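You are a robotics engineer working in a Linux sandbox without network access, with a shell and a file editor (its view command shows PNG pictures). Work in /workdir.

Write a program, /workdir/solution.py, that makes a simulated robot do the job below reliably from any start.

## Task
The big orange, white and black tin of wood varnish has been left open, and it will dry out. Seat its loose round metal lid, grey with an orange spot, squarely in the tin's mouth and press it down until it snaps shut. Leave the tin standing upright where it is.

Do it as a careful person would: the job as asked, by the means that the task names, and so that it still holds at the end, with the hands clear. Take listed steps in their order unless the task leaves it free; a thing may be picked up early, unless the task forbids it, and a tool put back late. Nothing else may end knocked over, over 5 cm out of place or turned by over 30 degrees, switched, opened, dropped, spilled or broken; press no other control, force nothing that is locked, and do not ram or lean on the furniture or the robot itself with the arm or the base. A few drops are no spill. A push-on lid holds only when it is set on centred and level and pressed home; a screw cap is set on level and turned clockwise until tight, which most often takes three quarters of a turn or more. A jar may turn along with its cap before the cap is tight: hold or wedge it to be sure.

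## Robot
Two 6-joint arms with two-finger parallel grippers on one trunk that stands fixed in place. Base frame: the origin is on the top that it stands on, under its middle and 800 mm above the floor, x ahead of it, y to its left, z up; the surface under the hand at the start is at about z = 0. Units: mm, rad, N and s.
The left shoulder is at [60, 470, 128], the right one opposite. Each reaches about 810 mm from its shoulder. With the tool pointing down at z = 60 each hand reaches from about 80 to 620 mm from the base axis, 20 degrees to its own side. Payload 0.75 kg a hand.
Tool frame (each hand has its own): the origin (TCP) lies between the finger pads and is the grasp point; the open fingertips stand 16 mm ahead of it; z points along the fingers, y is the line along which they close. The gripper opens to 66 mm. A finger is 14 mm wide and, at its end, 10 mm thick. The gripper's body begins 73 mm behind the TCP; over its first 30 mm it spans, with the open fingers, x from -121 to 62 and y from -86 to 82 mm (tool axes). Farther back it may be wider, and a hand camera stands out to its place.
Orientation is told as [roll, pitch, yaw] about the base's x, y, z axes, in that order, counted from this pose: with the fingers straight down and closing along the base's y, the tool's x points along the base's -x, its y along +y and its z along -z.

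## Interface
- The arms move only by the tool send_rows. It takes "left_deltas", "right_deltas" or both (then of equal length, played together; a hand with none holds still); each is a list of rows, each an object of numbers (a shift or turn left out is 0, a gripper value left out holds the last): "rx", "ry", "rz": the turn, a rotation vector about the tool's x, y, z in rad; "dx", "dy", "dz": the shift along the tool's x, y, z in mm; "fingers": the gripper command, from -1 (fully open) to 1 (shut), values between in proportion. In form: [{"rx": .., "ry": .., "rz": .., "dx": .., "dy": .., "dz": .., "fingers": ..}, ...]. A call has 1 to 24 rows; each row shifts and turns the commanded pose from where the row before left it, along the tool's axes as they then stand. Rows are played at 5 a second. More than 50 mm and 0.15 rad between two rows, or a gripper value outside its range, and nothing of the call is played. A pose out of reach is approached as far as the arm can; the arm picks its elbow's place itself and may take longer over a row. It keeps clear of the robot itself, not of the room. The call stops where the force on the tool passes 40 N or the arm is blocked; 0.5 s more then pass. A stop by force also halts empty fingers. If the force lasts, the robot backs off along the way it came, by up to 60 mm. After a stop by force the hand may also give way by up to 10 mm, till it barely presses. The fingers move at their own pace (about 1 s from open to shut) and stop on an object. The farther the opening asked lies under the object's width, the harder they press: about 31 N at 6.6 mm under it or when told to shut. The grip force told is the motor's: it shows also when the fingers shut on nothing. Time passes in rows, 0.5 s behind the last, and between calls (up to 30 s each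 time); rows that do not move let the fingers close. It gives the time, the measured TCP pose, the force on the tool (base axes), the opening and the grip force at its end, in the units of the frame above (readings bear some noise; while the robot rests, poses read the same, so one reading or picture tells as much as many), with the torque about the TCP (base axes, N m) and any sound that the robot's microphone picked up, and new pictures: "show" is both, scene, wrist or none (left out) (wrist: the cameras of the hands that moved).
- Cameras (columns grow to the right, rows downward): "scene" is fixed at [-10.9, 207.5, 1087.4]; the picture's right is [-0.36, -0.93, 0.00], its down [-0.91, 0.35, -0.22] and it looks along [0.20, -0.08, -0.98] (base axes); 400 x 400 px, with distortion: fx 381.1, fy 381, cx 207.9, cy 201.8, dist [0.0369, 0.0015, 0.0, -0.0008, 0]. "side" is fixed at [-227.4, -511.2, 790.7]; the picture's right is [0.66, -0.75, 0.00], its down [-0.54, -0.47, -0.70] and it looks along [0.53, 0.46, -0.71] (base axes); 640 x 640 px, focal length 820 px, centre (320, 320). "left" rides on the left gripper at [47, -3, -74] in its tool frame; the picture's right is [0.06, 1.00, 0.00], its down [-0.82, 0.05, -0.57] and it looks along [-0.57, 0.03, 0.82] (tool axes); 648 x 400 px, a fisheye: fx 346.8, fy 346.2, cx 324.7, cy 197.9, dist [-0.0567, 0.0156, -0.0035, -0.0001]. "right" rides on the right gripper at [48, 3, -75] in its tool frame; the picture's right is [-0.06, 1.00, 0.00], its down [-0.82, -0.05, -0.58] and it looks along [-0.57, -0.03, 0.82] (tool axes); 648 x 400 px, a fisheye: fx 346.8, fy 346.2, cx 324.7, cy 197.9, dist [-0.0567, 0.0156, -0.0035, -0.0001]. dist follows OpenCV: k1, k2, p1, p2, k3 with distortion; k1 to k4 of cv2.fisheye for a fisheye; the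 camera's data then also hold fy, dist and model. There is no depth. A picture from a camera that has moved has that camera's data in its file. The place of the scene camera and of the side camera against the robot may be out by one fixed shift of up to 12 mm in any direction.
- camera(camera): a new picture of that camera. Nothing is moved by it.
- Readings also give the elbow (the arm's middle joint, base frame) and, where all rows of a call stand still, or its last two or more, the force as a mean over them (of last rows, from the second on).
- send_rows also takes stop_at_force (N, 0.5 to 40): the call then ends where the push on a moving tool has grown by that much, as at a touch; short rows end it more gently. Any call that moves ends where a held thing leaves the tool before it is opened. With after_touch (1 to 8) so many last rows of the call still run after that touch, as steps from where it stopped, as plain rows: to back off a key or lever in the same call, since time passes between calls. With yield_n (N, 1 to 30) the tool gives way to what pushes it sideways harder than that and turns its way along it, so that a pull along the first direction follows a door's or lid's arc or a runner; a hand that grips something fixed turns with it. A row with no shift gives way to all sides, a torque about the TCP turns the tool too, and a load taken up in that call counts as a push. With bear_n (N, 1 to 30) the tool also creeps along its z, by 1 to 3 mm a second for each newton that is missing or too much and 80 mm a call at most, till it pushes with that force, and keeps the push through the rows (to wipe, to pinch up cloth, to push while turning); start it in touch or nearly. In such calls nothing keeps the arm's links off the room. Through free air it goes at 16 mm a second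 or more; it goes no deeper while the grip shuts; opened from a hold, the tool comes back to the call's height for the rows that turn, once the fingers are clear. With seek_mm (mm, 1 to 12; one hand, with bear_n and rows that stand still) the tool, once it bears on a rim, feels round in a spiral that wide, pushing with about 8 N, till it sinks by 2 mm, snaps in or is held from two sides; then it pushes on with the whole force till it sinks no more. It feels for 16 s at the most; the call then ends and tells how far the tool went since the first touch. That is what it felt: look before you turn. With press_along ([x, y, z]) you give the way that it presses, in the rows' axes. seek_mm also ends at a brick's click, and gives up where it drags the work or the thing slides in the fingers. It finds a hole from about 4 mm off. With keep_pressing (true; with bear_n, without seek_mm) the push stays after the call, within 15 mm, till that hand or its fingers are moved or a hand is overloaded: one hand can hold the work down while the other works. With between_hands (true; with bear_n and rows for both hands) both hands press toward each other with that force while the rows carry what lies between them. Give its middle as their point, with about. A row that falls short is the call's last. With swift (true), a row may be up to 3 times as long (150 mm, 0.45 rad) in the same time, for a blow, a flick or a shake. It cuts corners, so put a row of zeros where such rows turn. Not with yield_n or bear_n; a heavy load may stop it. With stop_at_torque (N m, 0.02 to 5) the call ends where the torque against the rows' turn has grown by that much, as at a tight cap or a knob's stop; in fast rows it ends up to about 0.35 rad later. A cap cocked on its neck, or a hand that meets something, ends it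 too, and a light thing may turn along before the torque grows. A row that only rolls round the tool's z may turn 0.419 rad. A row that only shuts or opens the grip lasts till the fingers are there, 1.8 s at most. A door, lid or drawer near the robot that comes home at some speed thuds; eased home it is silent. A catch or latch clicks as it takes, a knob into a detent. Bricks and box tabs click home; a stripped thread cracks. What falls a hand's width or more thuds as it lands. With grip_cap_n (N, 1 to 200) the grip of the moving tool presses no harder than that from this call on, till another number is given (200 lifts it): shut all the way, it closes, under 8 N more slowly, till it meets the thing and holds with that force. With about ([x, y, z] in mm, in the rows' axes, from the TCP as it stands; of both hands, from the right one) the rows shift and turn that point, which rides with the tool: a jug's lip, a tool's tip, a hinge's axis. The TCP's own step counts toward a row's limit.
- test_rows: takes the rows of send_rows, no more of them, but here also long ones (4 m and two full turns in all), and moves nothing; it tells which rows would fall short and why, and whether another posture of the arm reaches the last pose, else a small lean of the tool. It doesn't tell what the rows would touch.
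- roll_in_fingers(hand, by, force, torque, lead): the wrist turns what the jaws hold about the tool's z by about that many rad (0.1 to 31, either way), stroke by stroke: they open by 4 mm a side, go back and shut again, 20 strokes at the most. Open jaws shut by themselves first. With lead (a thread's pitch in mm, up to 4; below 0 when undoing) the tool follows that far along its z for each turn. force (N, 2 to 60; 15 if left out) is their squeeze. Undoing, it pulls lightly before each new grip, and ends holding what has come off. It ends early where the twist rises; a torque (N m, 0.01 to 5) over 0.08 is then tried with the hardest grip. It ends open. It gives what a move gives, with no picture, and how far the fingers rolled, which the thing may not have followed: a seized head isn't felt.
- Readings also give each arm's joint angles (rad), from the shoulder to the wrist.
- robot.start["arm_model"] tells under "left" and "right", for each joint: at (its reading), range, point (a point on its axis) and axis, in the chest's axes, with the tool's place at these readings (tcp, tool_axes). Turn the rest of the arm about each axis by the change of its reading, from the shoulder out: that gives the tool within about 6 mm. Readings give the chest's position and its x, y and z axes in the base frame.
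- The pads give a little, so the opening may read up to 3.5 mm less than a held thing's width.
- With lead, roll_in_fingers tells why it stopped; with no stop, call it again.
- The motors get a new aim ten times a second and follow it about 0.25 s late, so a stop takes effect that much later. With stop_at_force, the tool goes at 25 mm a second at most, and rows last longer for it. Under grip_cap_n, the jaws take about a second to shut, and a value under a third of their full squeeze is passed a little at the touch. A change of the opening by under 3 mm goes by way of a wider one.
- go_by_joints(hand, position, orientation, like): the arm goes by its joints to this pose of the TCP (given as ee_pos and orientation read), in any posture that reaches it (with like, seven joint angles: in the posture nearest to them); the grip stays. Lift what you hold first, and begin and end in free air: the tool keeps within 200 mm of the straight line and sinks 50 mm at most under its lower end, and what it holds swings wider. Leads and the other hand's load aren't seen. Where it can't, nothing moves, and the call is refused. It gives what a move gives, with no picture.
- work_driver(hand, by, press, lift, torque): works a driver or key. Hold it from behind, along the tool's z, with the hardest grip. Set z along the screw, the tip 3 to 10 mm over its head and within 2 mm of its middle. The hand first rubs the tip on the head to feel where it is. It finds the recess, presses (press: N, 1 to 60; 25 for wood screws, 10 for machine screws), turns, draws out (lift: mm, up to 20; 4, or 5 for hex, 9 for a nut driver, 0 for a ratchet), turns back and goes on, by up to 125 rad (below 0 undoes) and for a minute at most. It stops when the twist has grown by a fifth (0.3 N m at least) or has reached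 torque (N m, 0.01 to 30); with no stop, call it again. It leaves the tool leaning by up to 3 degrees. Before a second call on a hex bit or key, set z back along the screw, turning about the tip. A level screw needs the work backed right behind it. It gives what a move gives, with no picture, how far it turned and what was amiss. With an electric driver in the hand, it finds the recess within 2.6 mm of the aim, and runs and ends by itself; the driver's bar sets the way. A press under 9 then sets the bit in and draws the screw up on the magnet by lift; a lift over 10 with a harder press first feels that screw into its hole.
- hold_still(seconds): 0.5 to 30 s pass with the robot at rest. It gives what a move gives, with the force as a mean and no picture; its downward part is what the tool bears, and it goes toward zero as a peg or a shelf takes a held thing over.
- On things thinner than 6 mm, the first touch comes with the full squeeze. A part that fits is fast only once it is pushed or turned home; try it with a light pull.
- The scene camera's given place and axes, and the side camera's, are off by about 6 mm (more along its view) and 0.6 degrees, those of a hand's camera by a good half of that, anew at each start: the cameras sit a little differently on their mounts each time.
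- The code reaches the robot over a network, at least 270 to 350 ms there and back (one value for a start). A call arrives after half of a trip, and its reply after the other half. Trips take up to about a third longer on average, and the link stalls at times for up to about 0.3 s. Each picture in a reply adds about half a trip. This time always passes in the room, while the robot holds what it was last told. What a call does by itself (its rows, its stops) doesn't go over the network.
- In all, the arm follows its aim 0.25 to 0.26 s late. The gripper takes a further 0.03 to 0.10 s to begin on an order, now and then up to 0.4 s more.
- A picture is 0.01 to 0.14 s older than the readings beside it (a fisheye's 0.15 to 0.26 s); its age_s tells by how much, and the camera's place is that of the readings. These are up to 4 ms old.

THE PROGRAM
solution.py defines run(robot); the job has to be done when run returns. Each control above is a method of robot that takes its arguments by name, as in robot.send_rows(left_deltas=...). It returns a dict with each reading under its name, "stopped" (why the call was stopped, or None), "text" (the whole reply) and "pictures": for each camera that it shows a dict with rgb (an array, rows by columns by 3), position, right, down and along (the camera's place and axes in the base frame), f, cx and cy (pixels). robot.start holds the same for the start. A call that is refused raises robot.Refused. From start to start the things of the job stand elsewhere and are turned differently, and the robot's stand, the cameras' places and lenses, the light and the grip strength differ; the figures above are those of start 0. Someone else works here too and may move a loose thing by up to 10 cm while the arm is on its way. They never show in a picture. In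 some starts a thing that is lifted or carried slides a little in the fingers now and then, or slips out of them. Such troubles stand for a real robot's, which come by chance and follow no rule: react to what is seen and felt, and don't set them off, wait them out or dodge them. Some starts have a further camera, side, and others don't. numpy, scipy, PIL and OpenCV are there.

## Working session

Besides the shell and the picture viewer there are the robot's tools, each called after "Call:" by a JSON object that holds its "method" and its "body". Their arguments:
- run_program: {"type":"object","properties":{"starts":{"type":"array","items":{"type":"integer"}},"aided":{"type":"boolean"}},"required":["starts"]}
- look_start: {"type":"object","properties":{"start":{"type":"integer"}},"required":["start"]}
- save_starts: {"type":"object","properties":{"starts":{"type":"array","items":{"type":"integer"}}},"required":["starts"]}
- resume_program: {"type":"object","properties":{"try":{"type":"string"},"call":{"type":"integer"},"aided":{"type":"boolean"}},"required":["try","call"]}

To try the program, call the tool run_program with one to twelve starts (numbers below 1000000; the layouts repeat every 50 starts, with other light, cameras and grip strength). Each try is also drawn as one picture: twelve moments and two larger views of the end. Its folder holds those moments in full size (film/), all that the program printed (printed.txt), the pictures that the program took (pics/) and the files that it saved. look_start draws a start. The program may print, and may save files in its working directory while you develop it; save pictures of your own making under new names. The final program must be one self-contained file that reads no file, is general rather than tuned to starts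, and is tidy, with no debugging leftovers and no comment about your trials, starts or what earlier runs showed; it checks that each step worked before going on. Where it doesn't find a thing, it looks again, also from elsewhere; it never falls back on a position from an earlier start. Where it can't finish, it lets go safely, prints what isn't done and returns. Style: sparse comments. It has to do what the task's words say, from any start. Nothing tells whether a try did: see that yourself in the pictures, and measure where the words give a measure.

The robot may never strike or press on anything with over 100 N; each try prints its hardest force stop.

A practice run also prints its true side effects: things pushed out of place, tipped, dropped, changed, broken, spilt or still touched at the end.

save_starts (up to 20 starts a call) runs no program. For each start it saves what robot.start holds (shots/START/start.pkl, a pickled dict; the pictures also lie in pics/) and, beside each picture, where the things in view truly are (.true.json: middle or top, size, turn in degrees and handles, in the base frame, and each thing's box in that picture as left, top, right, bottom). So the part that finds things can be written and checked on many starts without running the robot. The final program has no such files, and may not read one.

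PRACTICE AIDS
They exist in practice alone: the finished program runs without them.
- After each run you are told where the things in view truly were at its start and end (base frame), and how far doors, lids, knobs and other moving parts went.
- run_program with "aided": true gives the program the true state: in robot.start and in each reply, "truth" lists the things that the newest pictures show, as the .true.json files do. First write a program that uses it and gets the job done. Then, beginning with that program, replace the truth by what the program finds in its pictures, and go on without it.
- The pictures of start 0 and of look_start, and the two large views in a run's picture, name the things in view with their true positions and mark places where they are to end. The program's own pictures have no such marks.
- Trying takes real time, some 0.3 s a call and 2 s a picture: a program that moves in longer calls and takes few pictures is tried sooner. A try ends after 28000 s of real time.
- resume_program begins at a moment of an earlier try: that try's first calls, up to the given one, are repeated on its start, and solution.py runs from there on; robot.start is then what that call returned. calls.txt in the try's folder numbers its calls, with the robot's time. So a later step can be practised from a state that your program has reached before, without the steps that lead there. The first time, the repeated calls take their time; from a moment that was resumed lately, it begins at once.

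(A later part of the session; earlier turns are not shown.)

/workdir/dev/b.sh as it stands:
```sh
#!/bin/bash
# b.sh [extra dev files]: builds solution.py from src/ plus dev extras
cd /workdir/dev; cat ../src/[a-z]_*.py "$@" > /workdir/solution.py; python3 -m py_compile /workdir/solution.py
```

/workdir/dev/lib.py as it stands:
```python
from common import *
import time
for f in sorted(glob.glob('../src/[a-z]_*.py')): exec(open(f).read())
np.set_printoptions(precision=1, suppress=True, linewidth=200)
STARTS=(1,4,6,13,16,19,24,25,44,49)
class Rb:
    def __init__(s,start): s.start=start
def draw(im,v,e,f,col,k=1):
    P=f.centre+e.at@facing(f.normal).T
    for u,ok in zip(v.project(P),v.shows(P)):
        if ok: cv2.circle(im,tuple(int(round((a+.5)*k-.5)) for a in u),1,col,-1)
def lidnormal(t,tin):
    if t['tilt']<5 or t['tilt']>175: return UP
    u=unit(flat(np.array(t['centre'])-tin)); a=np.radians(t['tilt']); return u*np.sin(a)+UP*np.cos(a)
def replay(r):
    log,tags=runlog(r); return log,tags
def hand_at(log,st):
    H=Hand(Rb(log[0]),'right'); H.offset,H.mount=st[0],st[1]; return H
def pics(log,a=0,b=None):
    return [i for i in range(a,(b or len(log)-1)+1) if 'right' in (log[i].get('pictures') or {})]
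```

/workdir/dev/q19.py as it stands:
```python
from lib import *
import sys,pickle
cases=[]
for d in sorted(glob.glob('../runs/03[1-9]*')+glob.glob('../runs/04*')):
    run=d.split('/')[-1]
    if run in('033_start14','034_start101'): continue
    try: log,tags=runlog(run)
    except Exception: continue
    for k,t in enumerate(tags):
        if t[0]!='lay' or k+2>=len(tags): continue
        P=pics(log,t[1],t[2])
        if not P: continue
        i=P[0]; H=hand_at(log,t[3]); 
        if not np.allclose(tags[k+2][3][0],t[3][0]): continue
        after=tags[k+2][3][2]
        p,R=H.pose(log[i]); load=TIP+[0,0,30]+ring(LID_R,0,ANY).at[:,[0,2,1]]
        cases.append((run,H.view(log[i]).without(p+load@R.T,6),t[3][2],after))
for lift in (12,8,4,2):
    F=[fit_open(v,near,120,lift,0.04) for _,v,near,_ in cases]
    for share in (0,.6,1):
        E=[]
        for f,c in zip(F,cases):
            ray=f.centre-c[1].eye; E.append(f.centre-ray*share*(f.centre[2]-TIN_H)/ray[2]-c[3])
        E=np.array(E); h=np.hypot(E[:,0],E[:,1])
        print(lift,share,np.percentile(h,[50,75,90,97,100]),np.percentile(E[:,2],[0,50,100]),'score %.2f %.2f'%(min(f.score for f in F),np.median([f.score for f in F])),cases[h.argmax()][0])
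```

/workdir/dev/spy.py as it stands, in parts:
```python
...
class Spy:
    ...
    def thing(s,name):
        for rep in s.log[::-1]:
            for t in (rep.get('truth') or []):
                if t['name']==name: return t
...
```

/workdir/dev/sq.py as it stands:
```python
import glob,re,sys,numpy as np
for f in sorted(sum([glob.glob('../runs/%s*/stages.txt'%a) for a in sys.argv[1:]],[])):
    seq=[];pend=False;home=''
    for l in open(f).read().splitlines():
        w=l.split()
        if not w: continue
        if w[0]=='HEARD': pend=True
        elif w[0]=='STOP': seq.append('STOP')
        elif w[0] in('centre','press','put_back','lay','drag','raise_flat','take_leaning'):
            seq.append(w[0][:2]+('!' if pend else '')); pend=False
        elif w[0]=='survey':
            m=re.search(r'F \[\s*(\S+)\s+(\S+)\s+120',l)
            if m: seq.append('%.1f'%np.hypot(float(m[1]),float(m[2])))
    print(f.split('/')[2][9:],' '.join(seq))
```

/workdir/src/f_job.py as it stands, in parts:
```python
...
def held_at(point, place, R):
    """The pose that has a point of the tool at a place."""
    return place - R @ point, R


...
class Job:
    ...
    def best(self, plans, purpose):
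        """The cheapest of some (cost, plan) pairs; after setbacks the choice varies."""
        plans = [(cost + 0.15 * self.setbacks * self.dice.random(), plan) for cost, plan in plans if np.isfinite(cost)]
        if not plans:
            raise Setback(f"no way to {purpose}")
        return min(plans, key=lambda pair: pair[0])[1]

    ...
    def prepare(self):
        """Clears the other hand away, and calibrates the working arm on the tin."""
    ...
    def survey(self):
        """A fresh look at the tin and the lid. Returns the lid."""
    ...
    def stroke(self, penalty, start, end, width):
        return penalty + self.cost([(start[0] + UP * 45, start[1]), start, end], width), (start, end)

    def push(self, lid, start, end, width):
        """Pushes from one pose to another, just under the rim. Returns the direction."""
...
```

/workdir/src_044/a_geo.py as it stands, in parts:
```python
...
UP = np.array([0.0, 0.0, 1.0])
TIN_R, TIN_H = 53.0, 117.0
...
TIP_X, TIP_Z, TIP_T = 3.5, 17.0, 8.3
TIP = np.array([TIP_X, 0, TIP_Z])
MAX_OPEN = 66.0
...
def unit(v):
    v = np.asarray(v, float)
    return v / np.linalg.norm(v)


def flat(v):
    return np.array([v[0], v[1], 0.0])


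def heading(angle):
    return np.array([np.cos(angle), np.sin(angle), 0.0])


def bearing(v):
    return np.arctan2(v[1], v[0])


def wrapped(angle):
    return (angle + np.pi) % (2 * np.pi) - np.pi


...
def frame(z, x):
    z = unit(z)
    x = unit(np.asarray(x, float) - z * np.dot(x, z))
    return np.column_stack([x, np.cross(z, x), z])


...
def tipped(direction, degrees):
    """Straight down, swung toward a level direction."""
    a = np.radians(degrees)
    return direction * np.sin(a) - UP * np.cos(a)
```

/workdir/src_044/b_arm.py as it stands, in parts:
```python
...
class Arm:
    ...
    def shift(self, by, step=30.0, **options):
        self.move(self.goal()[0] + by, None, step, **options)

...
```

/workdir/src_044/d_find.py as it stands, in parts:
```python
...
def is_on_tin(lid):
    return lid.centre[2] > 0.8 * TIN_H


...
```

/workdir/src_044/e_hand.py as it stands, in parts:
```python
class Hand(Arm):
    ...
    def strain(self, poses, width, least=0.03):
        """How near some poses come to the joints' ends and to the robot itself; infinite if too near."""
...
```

```bash
cd /workdir/dev && cat xc.py; python3 sq.py 041 042 043 044 045 046 | cut -c1-110; cat q15.py
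```

```text
LEAN=[12]
def strokes(self, angles, clear):
    meet = np.sqrt(TIN_R ** 2 - (MAX_OPEN / 2) ** 2)
    for a, flip in itertools.product(angles, (1,-1)):
        out = heading(a)
        p, R = held_at([1-5*flip, 0, TIP_Z], self.tin + out * meet - UP * 10, frame(tipped(-out, LEAN[0]), flip * out))
        start, end = p + out * clear, p - out * 4
        c,plan=self.stroke(0.3 * (flip < 0), (start, R), (end, R), MAX_OPEN)
        yield a,c+self.arm.strain([held_at(TIP,self.tin-R[:,2]*110,R)],MAX_OPEN),plan
def wipe(self, lid, start, end, slope):
    arm, (p, R), end = self.arm, start, end[0]
    fix = self.look_close(lid, held_at(TIP, lid.centre - R[:, 2] * 110, R), MAX_OPEN).centre - lid.centre
    arm.move(p + fix + UP * 45, R, step=20)
    arm.move(p + fix, step=10)
    self.nudged, self.hint = 60, None
    ahead = unit(end - p)
    arm.move(end + fix, step=3, wait=1, touching=True)
    arm.shift(ahead * np.clip(arm.lag() @ ahead, 0, 8), step=3, wait=1, touching=True)
    a=bool(arm.heard); p0=arm.pose()[0]
    arm.shift((UP + ahead*slope) * 21, step=3, touching=True)
    d=arm.pose()[0]-p0
    return '!'*a+('^' if arm.heard and not a else ''), d@ahead
def do(self):
    rng=np.random.default_rng(int(abs(self.robot.start['right_ee_pos'][0])*10+self.robot.start['right_ft_force'][0]*10+50))
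    self.prepare(); arm=self.arm; b=self.robot
    def tru():
        T,L=b.thing('wood varnish tin'),b.thing('lid'); return np.subtract(L['centre'],T['centre'])[:2],L['foot_top_z'][0]
    lid=self.survey(); out=[]
    for k in range(7):
        jut=flat(lid.centre-self.tin); t0=self.tin; clear=np.linalg.norm(jut)+14
        if k%2==0:
            slope=rng.choice([0,.15])
            plans=[(c+4*abs(wrapped(a-bearing(jut))),p) for a,c,p in strokes(self,bearing(jut)+np.array([0,-.3,.3,-.6,.6,-.9,.9]),clear)]
        else:
            slope=1.0
            S=list(strokes(self,np.arange(12)*np.pi/6,clear))
            plans=[(c+rng.random()+min(c2 for a2,c2,_ in S if abs(wrapped(a2-a-np.pi))<.1)+(heading(a)@(self.home-self.tin))/15,p) for a,c,p in S]
        try: start,end=self.best(plans,'x')
        except Setback: out.append('none'); continue
        u=unit(flat(start[0]-end[0]))
        mark,drift=wipe(self,lid,start,end,slope); lid=self.survey(); d=lid.centre-self.tin
        out.append('%s%s %.1f>%.1f,%.1f d%.0f%s'%({0:'V',.15:'S',1:'X'}[slope],'+-'[int(start[1][:,0]@u<0)],jut@u,d@u,d@np.cross(UP,u),drift,mark))
        if 'snap' in arm.heard: break
    before=tru(); was=arm.heard; arm.heard=''
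    self.press(lid); lid=self.survey()
    print(' | '.join(out)); print('X press',was,before,'>',arm.heard,tru())
Job.do=do
24005 ta la la 18.8 18.5 ce 2.0 pr! 0.4 pu 0.8
24110 dr ra la 30.8 ce! 2.2 ce 2.0 pr 2.2 pu 2.3
24229 ta la 35.5 ce 0.7 pr! 0.4
24332 dr ra la 36.1 36.1 ce 1.5 pr 1.4 pu 1.4
24433 dr ra la 28.9 28.3 ce 28.2 ce
24539 dr ra la 30.9 ce 0.3 pr! 0.2 pu 0.4
24648 dr ra la 33.8 ce 0.6 pr! 0.6 pu 0.5
24749 45.2 ce 1.5 pr! 0.3 pu 0.4
24845 ta la 31.3 ce 1.2 pr! 0.4
24937 dr ra la 27.7 ce 0.5 pr! 0.5 pu 0.9
25026 dr dr dr ra la 25.8 ce 0.6 pr! 0.5 pu 0.2
25102 dr ra la 27.2 ce 0.4 pr! 0.2 pu 0.5
25233 dr ra la 30.5 ce 7.5 ce 5.7 ce 0.3 0.5 pr! 0.4 pu 0.6
25332 dr ra la 33.2 ce 8.8 ce 0.6 0.2 pr! 0.2 pu 0.6
25410 dr ra la 33.2 ce 7.6 ce 5.2 ce 1.4 pr! 0.6 pu 0.5
25530 dr ra la 35.5 ce 7.3 ce 1.6 0.4 pr! 0.4 pu 0.5
25635 dr ra la 29.3 ce 1.2 1.3 pr! 0.6 pu 0.8
25736 dr ra la 32.7 ce 7.1 1.1 pr! 0.2 pu 0.4
25805 ta la ta la 49.0 ce 1.3 0.8 pr! 0.6
25929 ta la 27.4 ce 0.6 pr! 0.5
26043 ta la 32.9 ce 0.5 pr! 0.4
26112 dr ra la 33.4 ce 7.4 ce 8.5 ce 6.7 ce 0.5 pr! 0.3 pu 0.1 pu 0.1 pu 0.1 pu 0.4 pu 0.3
26221 dr ra STOP la 21.7 ce 0.2 pr! 0.2 pu 0.2
26306 49.4 ce 7.8 ce 1.3 pr! 0.5 pu 0.6
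25805 ta la 36.1 STOP ce dr ra la 32.9 ce 2.1 2.1 pr! 0.6 pu 0.8
26221 dr ra la 26.8 ce 0.0 pr! 0.4 pu 0.5
27001 ta la 36.7 ce 0.6 pr! 0.2 pu 0.4
27113 ta la 30.7 ce 1.1 pr! 0.5
27214 ta la 23.6 ce 1.0 pr! 0.4 pu 0.6
27320 ta la 21.0 ce 4.3 ce 0.5 pr! 0.5 pu 0.2
27425 ta la 31.6 ce 0.7 pr! 0.3
27529 ta la 40.8 ce 0.7 pr! 0.4
27643 ta la 33.7 ce! 2.1 pr 2.7 pu 2.5
27745 ta la 32.1 ce 0.7 pr! 0.6 pu 0.6
25805 ta la 21.8 ce 1.6 3.1 ce 1.7 pr! 0.7
26112 dr ra la 33.8 ce 0.4 pr! 0.3 pu 0.5
27320 ta la 28.7 ce 0.7 pr! 0.4
27529 ta la 36.1 ce 1.2 pr! 0.4
27643 ta la 33.5 ce 0.6 pr! 0.3
27810 dr ra la 35.2 ce 0.9 pr! 0.6 pu 0.9
27933 dr ra la 26.5 ce 0.9 0.5 pr! 0.5 pu 0.8
28035 dr ra la 30.6 ce 1.3 1.0 pr! 0.3 pu 0.6
28100 dr ra la 32.0 ce 1.1 pr! 0.4 pu 0.8
28202 dr ra la 30.8 ce 0.9 pr! 0.2 pu 0.4
28303 ra la 30.1 ce 0.9 pr! 0.1 pu 0.8
28404 dr ra la 28.9 ce 0.9 pr! 0.5 pu 0.2
28507 dr ra la 26.9 ce 4.4 ce 0.1 pr! 0.3 pu 0.7
28609 dr ra la 30.3 ce 1.5 pr! 0.5 pu 0.6
28711 dr dr ra la 37.8 ce 2.6 ce 1.1 pr! 0.3 pu 0.5
28815 dr ra la 31.1 ce 0.7 pr! 0.3 pu 0.5
28916 dr ra la 34.5 ce 0.9 pr! 0.4 pu 0.4
29017 ra la 35.2 ce 0.8 pr! 0.2 pu 0.6 pu 0.4
29118 ra la 33.5 ce 0.5 pr! 0.5 pu 0.5
29219 dr ra la 22.4 ce 1.3 pr! 0.2 pu 0.6
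623 dr dr ra ra la dr dr dr dr dr
624 dr ra la 12.2 ce 0.3 pr! 0.6 pu 0.8
627 ra la 33.7 ce 0.3 pr! 0.6 pu 0.6
628 ra la 33.7 ce! 3.0 ce 2.9 ce 2.8 pr 2.8 pu 3.3
631 dr dr ra ra la 33.0 ce 1.1 pr! 0.6 pu 0.6
634 dr ra la! ta
638 dr dr dr ra dr ra la 42.1 ce 1.0 pr! 0.3 pu 0.5
640 dr dr ra ra la ta la 32.6 ce 1.1 pr! 0.3 pu 0.4 pu 0.5
641 dr dr ra la 34.2 ce! 1.9 pr 3.6 pu 1.9
647 dr dr ra ra la 35.1 ce 0.2 pr! 0.3 pu 0.6
from lib import *
import sys
import re
def strokes(run):
    log,tags=runlog(run)
    offs={}
    for l in open('../runs/%s/stages.txt'%run):
        m=re.search(r'survey (\d+) F \[\s*(\S+)\s+(\S+)\s+120.*home \[\s*(\S+)\s+(\S+?)\s*\]',l)
        if m: offs[int(m[1])]=np.array([float(m[2]),float(m[3]),0]),np.array([float(m[4]),float(m[5]),0])
    for t in tags:
        if t[0]!='centre': continue
        e=t[2]
        s=max(('left','right'),key=lambda s:np.linalg.norm(np.subtract(log[e].get(s+'_ee_pos',[0]*3),log[e-1].get(s+'_ee_pos',[0]*3))))
        if log[e][s+'_opening']<60: continue
        H=Hand(Rb(log[0]),s); H.offset=t[3][0]
        def tip(i): p,R=H.pose(log[i]); return p+R@TIP
        k=e-3
        R=H.pose(log[k+1])[1]; u=unit(flat(tip(k+1)-tip(k)))
        lean=np.degrees(np.arcsin(R[:,2]@u)); flip=-np.sign(R[:,0]@u)
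        nxt=[i for i in offs if i>e]; prv=[i for i in offs if i<=t[1]]
        if not nxt: continue
        a,b=offs[max(prv)],offs[min(nxt)]
        print(run[9:],s[0],'lean %.0f flip %+d'%(lean,flip),'z',np.round([tip(i)[2]-117 for i in range(k,e+1)]),'adv',np.round([(tip(i+1)-tip(i))@u for i in range(k,e)],1),'F',np.round([-np.dot(log[i][s+'_ft_force'],u) for i in range(k,e+1)]),'| %.1f > %.1f %.1f tin %.1f'%(-a[0]@u,-b[0]@u,b[0]@np.cross(UP,u),(b[1]-a[1])@u), '!' if any('snap' in str(log[i].get('heard')) for i in range(k,e+1)) else '')
for a in sys.argv[1:]:
    for d in sorted(glob.glob('../runs/%s*'%a)):
        try: strokes(d.split('/')[-1])
        except Exception as ex: print(d,ex)
```

```bash
cd /workdir/dev && sed -e "s/'F',np.round(\[-np.dot(log\[i\]\[s+'_ft_force'\],u) for i in range(k,e+1)\])/'F',np.round([-np.dot(log[i][s+'_ft_force'],u) for i in range(k,e+1)]).astype(int),'Fz',np.round([log[i][s+'_ft_force'][2] for i in range(k,e+1)]).astype(int)/" -e "s/'!' if any('snap' in str(log\[i\].get('heard')) for i in range(k,e+1)) else ''/['!%d'%(i-k) for i in range(k,e+1) if 'snap' in str(log[i].get('heard'))] or ''/" q15.py > q19.py && OMP_NUM_THREADS=1 python3 q19.py 041 043 045 046 | sed 's/  */ /g; s/\.\]/]/g; s/\. / /g' | cut -c1-170
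```

```text
24005 l lean 12 flip +1 z [-15 -14 -13 8] adv [34.4 2.9 5.2] F [ 4 21 21 0] Fz [ 5 2 2 -9] | 18.5 > -1.5 1.3 tin 9.6 
24110 r lean 11 flip +1 z [-13 -14 -14 0] adv [46.3 3.2 0.2] F [-3 15 16 3] Fz [ 7 -2 -4 -12] | 30.8 > 2.1 0.7 tin 8.4 ['!2']
24110 r lean 11 flip +1 z [-10 -9 -10 11] adv [17.3 2.3 1.3] F [-3 17 17 -2] Fz [ 6 -1 0 -9] | 2.2 > 2.0 -0.4 tin 4.6 
24229 r lean 11 flip +1 z [-14 -14 -15 6] adv [51.7 1.8 1.8] F [-2 19 20 1] Fz [ 7 -2 -2 -9] | 35.5 > -0.5 0.5 tin 6.1 
24433 l lean -6 flip +1 z [ 65 144 173 63] adv [ 78.6 208.6 -322.5] F [-25 15 9 -19] Fz [-10 8 6 -3] | 26.1 > 26.1 10.7 tin 0.4 
24539 r lean 11 flip +1 z [-14 -11 -11 12] adv [49.8 1.4 2.5] F [ 0 6 7 -1] Fz [ 7 -2 0 -9] | 30.9 > 0.1 0.3 tin 8.1 
24648 r lean 11 flip +1 z [-15 -16 -16 4] adv [50.2 1.1 2 ] F [-2 12 14 2] Fz [ 6 -3 -3 -9] | 33.8 > -0.5 -0.4 tin 0.9 
24749 r lean 12 flip +1 z [-11 -12 -12 9] adv [62.1 2.4 4.4] F [ 5 18 19 -1] Fz [ 6 2 3 -9] | 45.2 > -1.5 -0.1 tin 8.3 
24845 r lean 12 flip +1 z [-13 -13 -12 9] adv [46.5 4.4 4.5] F [ 1 10 10 1] Fz [ 6 -1 0 -8] | 31.3 > -0.9 0.8 tin 8.7 
24937 r lean 11 flip +1 z [-15 -15 -14 7] adv [42.1 4.1 4.1] F [-1 14 14 1] Fz [ 7 -2 -3 -9] | 27.6 > -0.3 0.4 tin 7.7 
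25026 r lean 12 flip +1 z [-12 -10 -10 11] adv [43.4 1.2 2.1] F [-1 6 7 1] Fz [ 6 1 4 -8] | 25.8 > -0.2 0.6 tin 8.1 
25102 r lean 11 flip +1 z [-15 -13 -13 9] adv [45.6 2 3.1] F [ 2 12 12 -1] Fz [ 6 -1 0 -10] | 27.1 > -0.4 0.1 tin 7.0 
25805 r lean 62 flip +1 z [141 48 65 45] adv [ 49.4 -79.9 -1.9] F [ 0 1 -14 1] Fz [-13 3 2 4] | 34.5 > 21.0 25.3 tin 8.3 
25805 r lean 12 flip -1 z [-6 -9 -9 7] adv [48.1 2 4.4] F [-1 13 15 1] Fz [ 6 -4 -2 -8] | 32.8 > -1.7 1.2 tin 5.3 
26221 r lean 13 flip +1 z [-11 -13 -13 10] adv [42.5 3.9 1.3] F [0 9 9 0] Fz [ 6 -1 -1 -9] | 26.7 > 0.0 0.0 tin 8.4 
27001 r lean 12 flip -1 z [-9 -8 -8 12] adv [52.2 2 3.1] F [ 2 15 16 1] Fz [ 6 1 3 -10] | 36.7 > 0.1 -0.6 tin 7.5 
27113 r lean 13 flip -1 z [-12 -10 -10 13] adv [49.2 0.2 1.1] F [-1 13 11 1] Fz [ 6 -3 -3 -8] | 30.7 > -0.2 1.1 tin 2.9 
27214 r lean 12 flip +1 z [-13 -9 -9 13] adv [40 1.5 0.3] F [ 2 14 14 0] Fz [ 6 1 2 -7] | 23.6 > 0.9 -0.3 tin 5.9 
27320 r lean 12 flip +1 z [-15 -12 -12 12] adv [39.8 1.2 1.3] F [-2 12 11 -2] Fz [ 6 -1 -1 -9] | 21.0 > 4.3 -0.2 tin 3.5 
27320 r lean 13 flip +1 z [-13 -10 -10 16] adv [23.1 1.1 0.7] F [ 0 12 12 -2] Fz [ 6 -1 -2 -9] | 4.3 > -0.4 0.3 tin 3.7 
27425 r lean 12 flip +1 z [-10 -7 -7 13] adv [46.9 3 1.9] F [ 2 17 16 1] Fz [ 6 2 2 -9] | 31.6 > 0.6 -0.3 tin 6.8 
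27529 r lean 13 flip -1 z [ -9 -9 -10 11] adv [54.8 0.8 5.3] F [-1 8 12 2] Fz [ 6 -4 -2 -9] | 40.8 > -0.4 0.6 tin 4.5 
27643 r lean 12 flip -1 z [-12 -12 -12 5] adv [50 3 1.9] F [-2 13 13 0] Fz [ 5 -2 -2 -9] | 33.7 > 2.1 -0.2 tin 8.4 ['!2']
27745 r lean 13 flip +1 z [-11 -12 -12 9] adv [47.5 3.6 2.8] F [ 2 14 14 2] Fz [ 6 0 2 -8] | 32.1 > -0.2 -0.7 tin 7.3 
28100 r lean 12 flip -1 z [-11 -11 -11 13] adv [48.3 2 2.8] F [-1 8 10 0] Fz [ 6 -1 -1 -8] | 31.9 > -0.2 1.1 tin 3.1 
28202 r lean 13 flip +1 z [-13 -11 -11 11] adv [49.8 0.9 2.3] F [ 0 13 12 -2] Fz [ 6 -1 1 -9] | 30.8 > -0.5 0.7 tin 7.4 
28303 r lean 13 flip -1 z [-8 -9 -8 14] adv [47.1 2.7 3 ] F [ 0 11 9 0] Fz [ 7 -1 0 -10] | 30.1 > -0.6 0.7 tin 5.0 
28404 r lean 12 flip +1 z [-16 -15 -15 8] adv [45.8 2 2.9] F [-2 13 13 0] Fz [ 7 1 0 -10] | 28.9 > -0.3 0.8 tin 5.9 
28507 r lean 12 flip +1 z [-14 -13 -13 9] adv [45.8 0.6 1.2] F [ 0 13 11 0] Fz [ 8 -1 0 -9] | 26.9 > 3.9 1.9 tin 5.8 
28507 r lean 12 flip +1 z [-15 -14 -14 10] adv [22.2 0.9 1.4] F [ 1 15 15 -2] Fz [ 8 0 -2 -10] | 4.4 > -0.1 -0.1 tin 5.1 
28609 r lean 13 flip +1 z [-14 -11 -11 10] adv [47.9 0.3 1.2] F [ 0 12 12 0] Fz [ 7 -2 0 -8] | 30.2 > 0.3 -1.4 tin 4.9 
28711 r lean 12 flip -1 z [-10 -10 -10 12] adv [54 1.1 3.3] F [-3 8 13 1] Fz [ 7 0 0 -9] | 37.8 > -0.7 2.5 tin 4.2 
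28711 r lean 13 flip +1 z [-11 -10 -10 12] adv [16.6 2 3.9] F [-1 6 7 1] Fz [ 8 -2 -1 -9] | 2.6 > -0.6 -0.9 tin 2.8 
28815 r lean 12 flip +1 z [-14 -12 -13 11] adv [48.3 0.9 1.3] F [-2 12 14 0] Fz [ 7 -1 0 -10] | 31.0 > 0.5 0.5 tin 8.1 
28916 r lean 13 flip +1 z [-12 -11 -11 11] adv [50.2 1.8 2.5] F [ 0 9 13 0] Fz [ 7 0 0 -9] | 34.5 > -0.5 -0.8 tin 4.7 
29017 r lean 13 flip +1 z [-14 -12 -12 10] adv [53.3 0.4 1.6] F [-1 13 12 0] Fz [ 6 0 -2 -8] | 35.1 > 0.0 -0.8 tin 7.1 
29118 r lean 13 flip -1 z [-11 -11 -11 13] adv [49.3 2.5 2.5] F [0 8 8 1] Fz [ 7 -4 -1 -9] | 33.5 > -0.1 0.5 tin 4.4 
29219 r lean 13 flip -1 z [-10 -9 -9 13] adv [40.5 1.4 2 ] F [2 8 8 1] Fz [ 6 -3 1 -8] | 22.3 > -0.3 1.3 tin 6.0 
624 r lean 13 flip -1 z [-11 -8 -8 14] adv [27.4 1.5 2.3] F [0 8 7 2] Fz [ 6 0 1 -9] | 12.2 > 0.1 0.3 tin 6.1 
627 r lean 12 flip +1 z [-13 -13 -13 8] adv [50.4 1.4 1.7] F [-1 17 16 -1] Fz [ 6 -2 -2 -8] | 33.6 > -0.3 -0.0 tin 4.9 
628 r lean 12 flip +1 z [-10 -10 -10 10] adv [50 3 1.9] F [ 1 9 10 2] Fz [ 6 1 3 -9] | 33.7 > 2.9 -0.8 tin 11.3 ['!2']
628 r lean 13 flip +1 z [-10 -10 -9 11] adv [17.3 3.9 3 ] F [ 0 11 10 2] Fz [ 6 2 1 -9] | 3.0 > 2.9 0.2 tin 10.9 
628 r lean 13 flip +1 z [ -9 -10 -9 11] adv [18.9 2.5 1.6] F [ 1 11 12 1] Fz [ 6 0 1 -10] | 2.9 > 2.8 0.0 tin 9.3 
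631 r lean 12 flip +1 z [-13 -14 -14 8] adv [48.8 2.7 2.1] F [-1 6 6 0] Fz [ 7 0 -3 -10] | 33.0 > -0.9 0.6 tin 3.4 
638 r lean 12 flip +1 z [-15 -14 -14 9] adv [56.7 2.7 2.3] F [ 0 13 12 0] Fz [ 7 0 0 -8] | 42.1 > -0.5 -0.9 tin 8.1 
640 r lean 13 flip -1 z [-8 -8 -8 12] adv [50 1.1 3.1] F [1 8 7 1] Fz [ 6 1 1 -9] | 32.6 > -0.3 1.0 tin 4.0 
641 r lean 12 flip -1 z [-11 -9 -9 15] adv [49.2 2.1 2.5] F [0 8 8 0] Fz [ 8 -1 0 -9] | 34.1 > 1.9 0.5 tin 6.8 ['!2']
647 r lean 12 flip +1 z [-12 -12 -12 10] adv [52.1 1.8 2.4] F [ 1 12 11 0] Fz [ 7 -1 -1 -10] | 35.1 > -0.1 -0.2 tin 6.2 
```

```bash
cd /workdir/dev && cat > xd.py <<'E'


def strokes(self, angles, clear, lean, depth):
    meet = np.sqrt(TIN_R ** 2 - (MAX_OPEN / 2) ** 2)
    for a, flip in itertools.product(angles, (1,-1)):
        out = heading(a)
        p, R = held_at([1-5*flip, 0, TIP_Z], self.tin + out * meet - UP * depth, frame(tipped(-out, lean), flip * out))
        start, end = p + out * clear, p - out * 4
        c,plan=self.stroke(0.5*self.dice.random(), (start, R), (end, R), MAX_OPEN)
        yield a,c+self.arm.strain([held_at(TIP,self.tin-R[:,2]*110,R)],MAX_OPEN),plan
def do(self):
    rng=self.dice=np.random.default_rng(int(abs(self.robot.start['right_ee_pos'][0])*10+self.robot.start['right_ft_force'][0]*10+50))
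    self.prepare(); arm=self.arm; b=self.robot
    def tru():
        T,L=b.thing('wood varnish tin'),b.thing('lid'); return flat(np.subtract(L['centre'],T['centre']))
    lid=self.survey(); out=[]
    for k in range(15):
        lean,depth=[(12,16),(10,18),(13,14)][int(rng.integers(3))]
        jut=flat(lid.centre-self.tin); clear=np.linalg.norm(jut)+14
        if np.linalg.norm(jut)>4:
            slope=0
            plans=[(c+4*abs(wrapped(a-bearing(jut))),p) for a,c,p in strokes(self,bearing(jut)+np.array([0,-.3,.3,-.6,.6,-.9,.9]),clear,lean,depth)]
        else:
            slope=1.0
            S=list(strokes(self,np.arange(12)*np.pi/6,clear,lean,depth))
            plans=[(c+rng.random()+min(c2 for a2,c2,_ in S if abs(wrapped(a2-a-np.pi))<.1)+(heading(a)@(self.home-self.tin))/15,p) for a,c,p in S]
        try:
            start,end=self.best(plans,'x')
            u=unit(flat(start[0]-end[0]))
            ahead=self.push(lid,start,end,MAX_OPEN); self.nudged=60
            v=tru()@u; a=bool(arm.heard)
            if slope: arm.shift(UP*(depth-4),step=3,touching=True); arm.shift(ahead*22+UP*5,step=3,touching=True); arm.shift(UP*15,step=3,touching=True)
            else: arm.shift(UP*(depth+12),step=3,touching=True)
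            w=tru()
            out.append('%s%s L%d D%d %.1f>%.1f>%.1f,%.1f %s'%('VX'[int(slope)],'+-'[int(start[1][:,0]@u<0)],lean,depth,jut@u,v,w@u,w@np.cross(UP,u),'!'*a+('^' if arm.heard and not a else '')))
            lid=self.survey()
        except Setback as e: out.append('none %s'%e); lid=self.survey(); continue
        if 'snap' in arm.heard or not is_on_tin(lid): break
    open('x.txt','w').write('\n'.join(out)+'\n'); print(len(out),arm.heard)
Job.do=do
E
./b.sh spy.py xd.py && echo ok
```

```text
ok
```

Call:
{"method": "run_program", "body": {"starts": [106,108,122,144,149,156], "aided": true}}

```text
start 106: the program ran to its end; ended at 399 s after 152 calls; force stops 0; side effects: none; picture: runs/047_start106/film.png
truly, at the start (base frame, mm): wood varnish tin middle [158.0, -78.0, 59.0], turned 62.0 degrees; lid middle [200.0, -105.0, 119.0], turned 180.0 degrees; lid of the green paint middle [270.0, 145.0, 45.0], turned 180.0 degrees; lid of the blue paint middle [350.0, 145.0, 45.0], turned 180.0 degrees; pot of green paint middle [270.0, 145.0, 24.0], turned 180.0 degrees; pot of blue paint middle [350.0, 145.0, 24.0], turned 180.0 degrees; small wooden chair middle [627.0, -481.0, 165.0], turned 174.0 degrees; lid of the red paint middle [430.0, 145.0, 45.0], turned 180.0 degrees; pot of red paint middle [430.0, 145.0, 24.0], turned 180.0 degrees; red elbow wire middle [557.0, -52.0, 147.0]; teach arm upper link middle [563.0, -42.0, 127.0], turned to -0.0 degrees (shut 0.0, open 60.0); stirring stick middle [480.0, 95.0, 2.0], turned -4.0 degrees; turntable plate middle [623.0, -491.0, 72.0], turned to 0.0 degrees (shut 0.0, open 90.0); teach arm fore link middle [554.0, -68.0, 90.0], turned to 0.0 degrees (shut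 0.0, open 100.0); rinsing glass middle [265.0, 255.0, 46.0], turned 180.0 degrees; teach arm hand middle [549.0, -51.0, 38.0], turned to 0.0 degrees (shut 0.0, open 110.0)
truly, at the end (base frame, mm): wood varnish tin middle [153.0, -82.0, 59.0], turned 68.0 degrees; lid middle [149.0, -81.0, 119.0], turned 166.0 degrees; model table middle [310.0, 375.0, 51.0], turned 172.0 degrees; paint mixing cup middle [260.0, 485.0, 23.0], turned 180.0 degrees; beeswax block middle [275.0, 590.0, 11.0], turned -85.0 degrees; model stool middle [480.0, 340.0, 38.0], turned -168.0 degrees; lid of the green paint middle [270.0, 145.0, 45.0], turned 180.0 degrees; rinsing glass middle [265.0, 255.0, 46.0], turned 180.0 degrees; plywood offcut middle [385.0, 600.0, 5.0], turned 160.0 degrees; pot of green paint middle [270.0, 145.0, 24.0], turned 180.0 degrees; lid of the blue paint middle [350.0, 145.0, 45.0], turned 180.0 degrees; pot of blue paint middle [350.0, 145.0, 24.0], turned 180.0 degrees; sponge middle [275.0, 705.0, 16.0]; red elbow wire middle [557.0, -52.0, 147.0]; blue art brush middle [430.0, 255.0, 5.0], turned -3.0 degrees; teach arm upper link middle [563.0, -42.0, 127.0], turned to -0.0 degrees (shut 0.0, open 60.0)
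truly, parts that move: teach arm upper link turns from 0 (shut) to 60 (open) degrees: -0 at the start, -0 to -0 on the way, -0 at the end; turntable plate turns from 0 (shut) to 90 (open) degrees: 0 at the start, 0 to 0 on the way, 0 at the end; teach arm fore link turns from 0 (shut) to 100 (open) degrees: 0 at the start, 0 to 0 on the way, 0 at the end; teach arm hand turns from 0 (shut) to 110 (open) degrees: 0 at the start, 0 to 0 on the way, 0 at the end
15

start 108: the program ran to its end; ended at 389 s after 156 calls; force stops 0; side effects: none; picture: runs/047_start108/film.png
truly, at the start (base frame, mm): wood varnish tin middle [179.0, -58.0, 59.0], turned -129.0 degrees; lid middle [200.0, -105.0, 119.0], turned 180.0 degrees; lid of the green paint middle [270.0, 145.0, 45.0], turned 180.0 degrees; lid of the blue paint middle [350.0, 145.0, 45.0], turned 180.0 degrees; pot of green paint middle [270.0, 145.0, 24.0], turned 180.0 degrees; pot of blue paint middle [350.0, 145.0, 24.0], turned 180.0 degrees; lid of the red paint middle [430.0, 145.0, 45.0], turned 180.0 degrees; pot of red paint middle [430.0, 145.0, 24.0], turned 180.0 degrees; red elbow wire middle [557.0, -52.0, 147.0]; green elbow wire middle [557.0, -51.0, 142.0]; teach arm upper link middle [563.0, -42.0, 127.0], turned to -0.0 degrees (shut 0.0, open 60.0); rinsing glass middle [265.0, 255.0, 46.0], turned 180.0 degrees; stirring stick middle [480.0, 95.0, 2.0], turned -4.0 degrees; teach arm fore link middle [554.0, -68.0, 90.0], turned to 0.0 degrees (shut 0.0, open 100.0); teach arm hand middle [549.0, -51.0, 38.0], turned to 0.0 degrees (shut 0.0, open 110.0); red art brush middle [425.0, 215.0, 5.0], turned 3.0 degrees
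truly, at the end (base frame, mm): wood varnish tin middle [183.0, -58.0, 59.0], turned -119.0 degrees; lid middle [184.0, -58.0, 119.0], turned -175.0 degrees; model table middle [310.0, 375.0, 51.0], turned 172.0 degrees; paint mixing cup middle [260.0, 485.0, 23.0], turned 180.0 degrees; lid of the green paint middle [270.0, 145.0, 45.0], turned 180.0 degrees; model stool middle [480.0, 340.0, 38.0], turned -168.0 degrees; rinsing glass middle [265.0, 255.0, 46.0], turned 180.0 degrees; pot of green paint middle [270.0, 145.0, 24.0], turned 180.0 degrees; lid of the blue paint middle [350.0, 145.0, 45.0], turned 180.0 degrees; pot of blue paint middle [350.0, 145.0, 24.0], turned 180.0 degrees; blue art brush middle [430.0, 255.0, 5.0], turned -3.0 degrees; red elbow wire middle [557.0, -52.0, 147.0]; green elbow wire middle [557.0, -51.0, 142.0]; lid of the red paint middle [430.0, 145.0, 45.0], turned 180.0 degrees; battery charger middle [520.0, 600.0, 14.0], turned -90.0 degrees; teach arm upper link middle [563.0, -42.0, 127.0], turned to -0.0 degrees (shut 0.0, open 60.0)
truly, parts that move: teach arm upper link turns from 0 (shut) to 60 (open) degrees: -0 at the start, -0 to -0 on the way, -0 at the end; teach arm fore link turns from 0 (shut) to 100 (open) degrees: 0 at the start, 0 to 0 on the way, 0 at the end; teach arm hand turns from 0 (shut) to 110 (open) degrees: 0 at the start, 0 to 0 on the way, 0 at the end; turntable plate turns from 0 (shut) to 90 (open) degrees: 0 at the start, 0 to 0 on the way, 0 at the end; teach arm swivel turns from 0 (shut) to -45 (open) degrees: -0 at the start, -0 to -0 on the way, -0 at the end
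15

start 122: the program ran to its end; ended at 377 s after 148 calls; force stops 0; side effects: none; picture: runs/047_start122/film.png
truly, at the start (base frame, mm): wood varnish tin middle [178.0, -172.0, 59.0], turned -93.0 degrees; model table middle [310.0, 325.0, 51.0], turned 172.0 degrees; lid middle [200.0, -155.0, 119.0], turned 180.0 degrees; plywood offcut middle [410.0, 495.0, 5.0], turned -145.0 degrees; plywood offcut middle [385.0, 550.0, 5.0], turned 160.0 degrees; paint mixing cup middle [260.0, 435.0, 23.0], turned 180.0 degrees; model stool middle [480.0, 290.0, 38.0], turned -168.0 degrees; beeswax block middle [275.0, 540.0, 11.0], turned -85.0 degrees; battery charger middle [520.0, 550.0, 14.0], turned -90.0 degrees; sanding block middle [425.0, 660.0, 15.0], turned -176.0 degrees; sponge middle [275.0, 655.0, 16.0]; battery charger plug middle [628.0, 665.0, 78.0], turned -90.0 degrees; battery charger cord middle [574.0, 642.0, 11.0]; red elbow wire middle [557.0, -102.0, 147.0]; green elbow wire middle [557.0, -101.0, 142.0]; charging lead middle [603.0, 310.0, 2.0]
truly, at the end (base frame, mm): wood varnish tin middle [163.0, -164.0, 59.0], turned -88.0 degrees; lid middle [163.0, -165.0, 121.0], turned 178.0 degrees; model table middle [310.0, 325.0, 51.0], turned 172.0 degrees; paint mixing cup middle [260.0, 435.0, 23.0], turned 180.0 degrees; beeswax block middle [275.0, 540.0, 11.0], turned -85.0 degrees; plywood offcut middle [410.0, 495.0, 5.0], turned -145.0 degrees; plywood offcut middle [385.0, 550.0, 5.0], turned 160.0 degrees; model stool middle [480.0, 290.0, 38.0], turned -168.0 degrees; sponge middle [275.0, 655.0, 16.0]; rinsing glass middle [265.0, 205.0, 46.0], turned 180.0 degrees; lid of the green paint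 middle [270.0, 95.0, 45.0], turned 180.0 degrees; battery charger middle [520.0, 550.0, 14.0], turned -90.0 degrees; sanding block middle [425.0, 660.0, 15.0], turned -176.0 degrees; pot of green paint middle [270.0, 95.0, 24.0], turned 180.0 degrees; lid of the blue paint middle [350.0, 95.0, 45.0], turned 180.0 degrees; blue art brush middle [430.0, 205.0, 5.0], turned -3.0 degrees
truly, parts that move: teach arm fore link turns from 0 (shut) to 100 (open) degrees: 0 at the start, 0 to 0 on the way, 0 at the end; turntable plate turns from 0 (shut) to 90 (open) degrees: 0 at the start, 0 to 0 on the way, 0 at the end; teach arm upper link turns from 0 (shut) to 60 (open) degrees: -0 at the start, -0 to -0 on the way, -0 at the end; teach arm hand turns from 0 (shut) to 110 (open) degrees: 0 at the start, 0 to 0 on the way, 0 at the end; teach arm swivel turns from 0 (shut) to -45 (open) degrees: -0 at the start, -0 to -0 on the way, -0 at the end
15

start 144: the program ran to its end; ended at 243 s after 97 calls; force stops 0; side effects: none; picture: runs/047_start144/film.png
truly, at the start (base frame, mm): wood varnish tin middle [198.0, -147.0, 59.0], turned -131.0 degrees; plywood offcut middle [410.0, 495.0, 5.0], turned -145.0 degrees; model table middle [310.0, 325.0, 51.0], turned 172.0 degrees; plywood offcut middle [385.0, 550.0, 5.0], turned 160.0 degrees; paint mixing cup middle [260.0, 435.0, 23.0], turned 180.0 degrees; beeswax block middle [275.0, 540.0, 11.0], turned -85.0 degrees; battery charger middle [520.0, 550.0, 14.0], turned -90.0 degrees; model stool middle [480.0, 290.0, 38.0], turned -168.0 degrees; sanding block middle [425.0, 660.0, 15.0], turned -176.0 degrees; sponge middle [275.0, 655.0, 16.0]; lid middle [200.0, -155.0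, 119.0], turned 180.0 degrees; charging lead middle [603.0, 310.0, 2.0]; blue art brush middle [430.0, 205.0, 5.0], turned -3.0 degrees; rinsing glass middle [265.0, 205.0, 46.0], turned 180.0 degrees; small wooden chair middle [627.0, -531.0, 165.0], turned 174.0 degrees; red art brush middle [425.0, 165.0, 5.0], turned 3.0 degrees
truly, at the end (base frame, mm): wood varnish tin middle [212.0, -134.0, 59.0], turned -127.0 degrees; lid middle [211.0, -133.0, 119.0], turned -165.0 degrees; model table middle [310.0, 325.0, 51.0], turned 172.0 degrees; paint mixing cup middle [260.0, 435.0, 23.0], turned 180.0 degrees; beeswax block middle [275.0, 540.0, 11.0], turned -85.0 degrees; plywood offcut middle [410.0, 495.0, 5.0], turned -145.0 degrees; plywood offcut middle [385.0, 550.0, 5.0], turned 160.0 degrees; lid of the green paint middle [270.0, 95.0, 45.0], turned 180.0 degrees; model stool middle [480.0, 290.0, 38.0], turned -168.0 degrees; pot of green paint middle [270.0, 95.0, 24.0], turned 180.0 degrees; lid of the blue paint middle [350.0, 95.0, 45.0], turned 180.0 degrees; sponge middle [275.0, 655.0, 16.0]; rinsing glass middle [265.0, 205.0, 46.0], turned 180.0 degrees; pot of blue paint middle [350.0, 95.0, 24.0], turned 180.0 degrees; battery charger middle [520.0, 550.0, 14.0], turned -90.0 degrees; sanding block middle [425.0, 660.0, 15.0], turned -176.0 degrees
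truly, parts that move: teach arm fore link turns from 0 (shut) to 100 (open) degrees: 0 at the start, 0 to 0 on the way, 0 at the end; teach arm upper link turns from 0 (shut) to 60 (open) degrees: -0 at the start, -0 to -0 on the way, -0 at the end; turntable plate turns from 0 (shut) to 90 (open) degrees: 0 at the start, 0 to 0 on the way, 0 at the end; teach arm hand turns from 0 (shut) to 110 (open) degrees: 0 at the start, 0 to 0 on the way, 0 at the end; teach arm swivel turns from 0 (shut) to -45 (open) degrees: -0 at the start, -0 to -0 on the way, -0 at the end
9 snap

start 149: the program ran to its end; ended at 406 s after 157 calls; force stops 0; side effects: none; picture: runs/047_start149/film.png
truly, at the start (base frame, mm): wood varnish tin middle [159.0, -73.0, 59.0], turned -170.0 degrees; model table middle [310.0, 425.0, 51.0], turned 172.0 degrees; model stool middle [480.0, 390.0, 38.0], turned -168.0 degrees; paint mixing cup middle [260.0, 535.0, 23.0], turned 180.0 degrees; plywood offcut middle [410.0, 595.0, 5.0], turned -145.0 degrees; blue art brush middle [430.0, 305.0, 5.0], turned -3.0 degrees; rinsing glass middle [265.0, 305.0, 46.0], turned 180.0 degrees; plywood offcut middle [385.0, 650.0, 5.0], turned 160.0 degrees; beeswax block middle [275.0, 640.0, 11.0], turned -85.0 degrees; battery charger middle [520.0, 650.0, 14.0], turned -90.0 degrees; red art brush middle [425.0, 265.0, 5.0], turned 3.0 degrees; charging lead middle [603.0, 410.0, 2.0]; lid of the red paint middle [430.0, 195.0, 45.0], turned 180.0 degrees; lid of the blue paint middle [350.0, 195.0, 45.0], turned 180.0 degrees; lid middle [200.0, -55.0, 119.0], turned 180.0 degrees; small wooden chair middle [627.0, -431.0, 165.0], turned 174.0 degrees
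truly, at the end (base frame, mm): wood varnish tin middle [174.0, -66.0, 59.0], turned -166.0 degrees; lid middle [184.0, -64.0, 119.0], turned -176.0 degrees; model table middle [310.0, 425.0, 51.0], turned 172.0 degrees; paint mixing cup middle [260.0, 535.0, 23.0], turned 180.0 degrees; rinsing glass middle [265.0, 305.0, 46.0], turned 180.0 degrees; model stool middle [480.0, 390.0, 38.0], turned -168.0 degrees; plywood offcut middle [410.0, 595.0, 5.0], turned -145.0 degrees; beeswax block middle [275.0, 640.0, 11.0], turned -85.0 degrees; blue art brush middle [430.0, 305.0, 5.0], turned -3.0 degrees; lid of the green paint middle [270.0, 195.0, 45.0], turned 180.0 degrees; lid of the blue paint middle [350.0, 195.0, 45.0], turned 180.0 degrees; plywood offcut middle [385.0, 650.0, 5.0], turned 160.0 degrees; red art brush middle [425.0, 265.0, 5.0], turned 3.0 degrees; pot of green paint middle [270.0, 195.0, 24.0], turned 180.0 degrees; lid of the red paint middle [430.0, 195.0, 45.0], turned 180.0 degrees; grey elbow wire middle [555.0, -6.0, 146.0]
truly, parts that move: teach arm fore link turns from 0 (shut) to 100 (open) degrees: 0 at the start, 0 to 0 on the way, 0 at the end; teach arm upper link turns from 0 (shut) to 60 (open) degrees: -0 at the start, -0 to -0 on the way, -0 at the end; teach arm hand turns from 0 (shut) to 110 (open) degrees: 0 at the start, 0 to 0 on the way, 0 at the end; teach arm swivel turns from 0 (shut) to -45 (open) degrees: -0 at the start, -0 to -0 on the way, -0 at the end
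15

start 156: the program ran to its end; ended at 398 s after 156 calls; force stops 0; side effects: none; picture: runs/047_start156/film.png
truly, at the start (base frame, mm): wood varnish tin middle [158.0, -78.0, 59.0], turned 62.0 degrees; model table middle [310.0, 375.0, 51.0], turned 172.0 degrees; model stool middle [480.0, 340.0, 38.0], turned -168.0 degrees; plywood offcut middle [410.0, 545.0, 5.0], turned -145.0 degrees; paint mixing cup middle [260.0, 485.0, 23.0], turned -180.0 degrees; plywood offcut middle [385.0, 600.0, 5.0], turned 160.0 degrees; beeswax block middle [275.0, 590.0, 11.0], turned -85.0 degrees; battery charger middle [520.0, 600.0, 14.0], turned -90.0 degrees; lid middle [200.0, -105.0, 119.0], turned 180.0 degrees; blue art brush middle [430.0, 255.0, 5.0], turned -3.0 degrees; rinsing glass middle [265.0, 255.0, 46.0], turned 180.0 degrees; sanding block middle [425.0, 710.0, 15.0], turned -176.0 degrees; charging lead middle [602.0, 360.0, 2.0]; sponge middle [275.0, 705.0, 16.0]; red art brush middle [425.0, 215.0, 5.0], turned 3.0 degrees; small wooden chair middle [627.0, -481.0, 165.0], turned 174.0 degrees
truly, at the end (base frame, mm): wood varnish tin middle [161.0, -73.0, 59.0], turned 69.0 degrees; lid middle [170.0, -73.0, 119.0], turned -168.0 degrees; model table middle [310.0, 375.0, 51.0], turned 172.0 degrees; paint mixing cup middle [260.0, 485.0, 23.0], turned -180.0 degrees; model stool middle [480.0, 340.0, 38.0], turned -168.0 degrees; beeswax block middle [275.0, 590.0, 11.0], turned -85.0 degrees; plywood offcut middle [410.0, 545.0, 5.0], turned -145.0 degrees; rinsing glass middle [265.0, 255.0, 46.0], turned 180.0 degrees; lid of the green paint middle [270.0, 145.0, 45.0], turned 180.0 degrees; plywood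 offcut middle [385.0, 600.0, 5.0], turned 160.0 degrees; pot of green paint middle [270.0, 145.0, 24.0], turned 180.0 degrees; lid of the blue paint middle [350.0, 145.0, 45.0], turned 180.0 degrees; blue art brush middle [430.0, 255.0, 5.0], turned -3.0 degrees; sponge middle [275.0, 705.0, 16.0]; battery charger middle [520.0, 600.0, 14.0], turned -90.0 degrees; pot of blue paint middle [350.0, 145.0, 24.0], turned 180.0 degrees
truly, parts that move: turntable plate turns from 0 (shut) to 90 (open) degrees: 0 at the start, 0 to 0 on the way, 0 at the end; teach arm fore link turns from 0 (shut) to 100 (open) degrees: 0 at the start, 0 to 0 on the way, 0 at the end; teach arm upper link turns from 0 (shut) to 60 (open) degrees: -0 at the start, -0 to -0 on the way, -0 at the end; teach arm hand turns from 0 (shut) to 110 (open) degrees: 0 at the start, 0 to 0 on the way, 0 at the end
15
```

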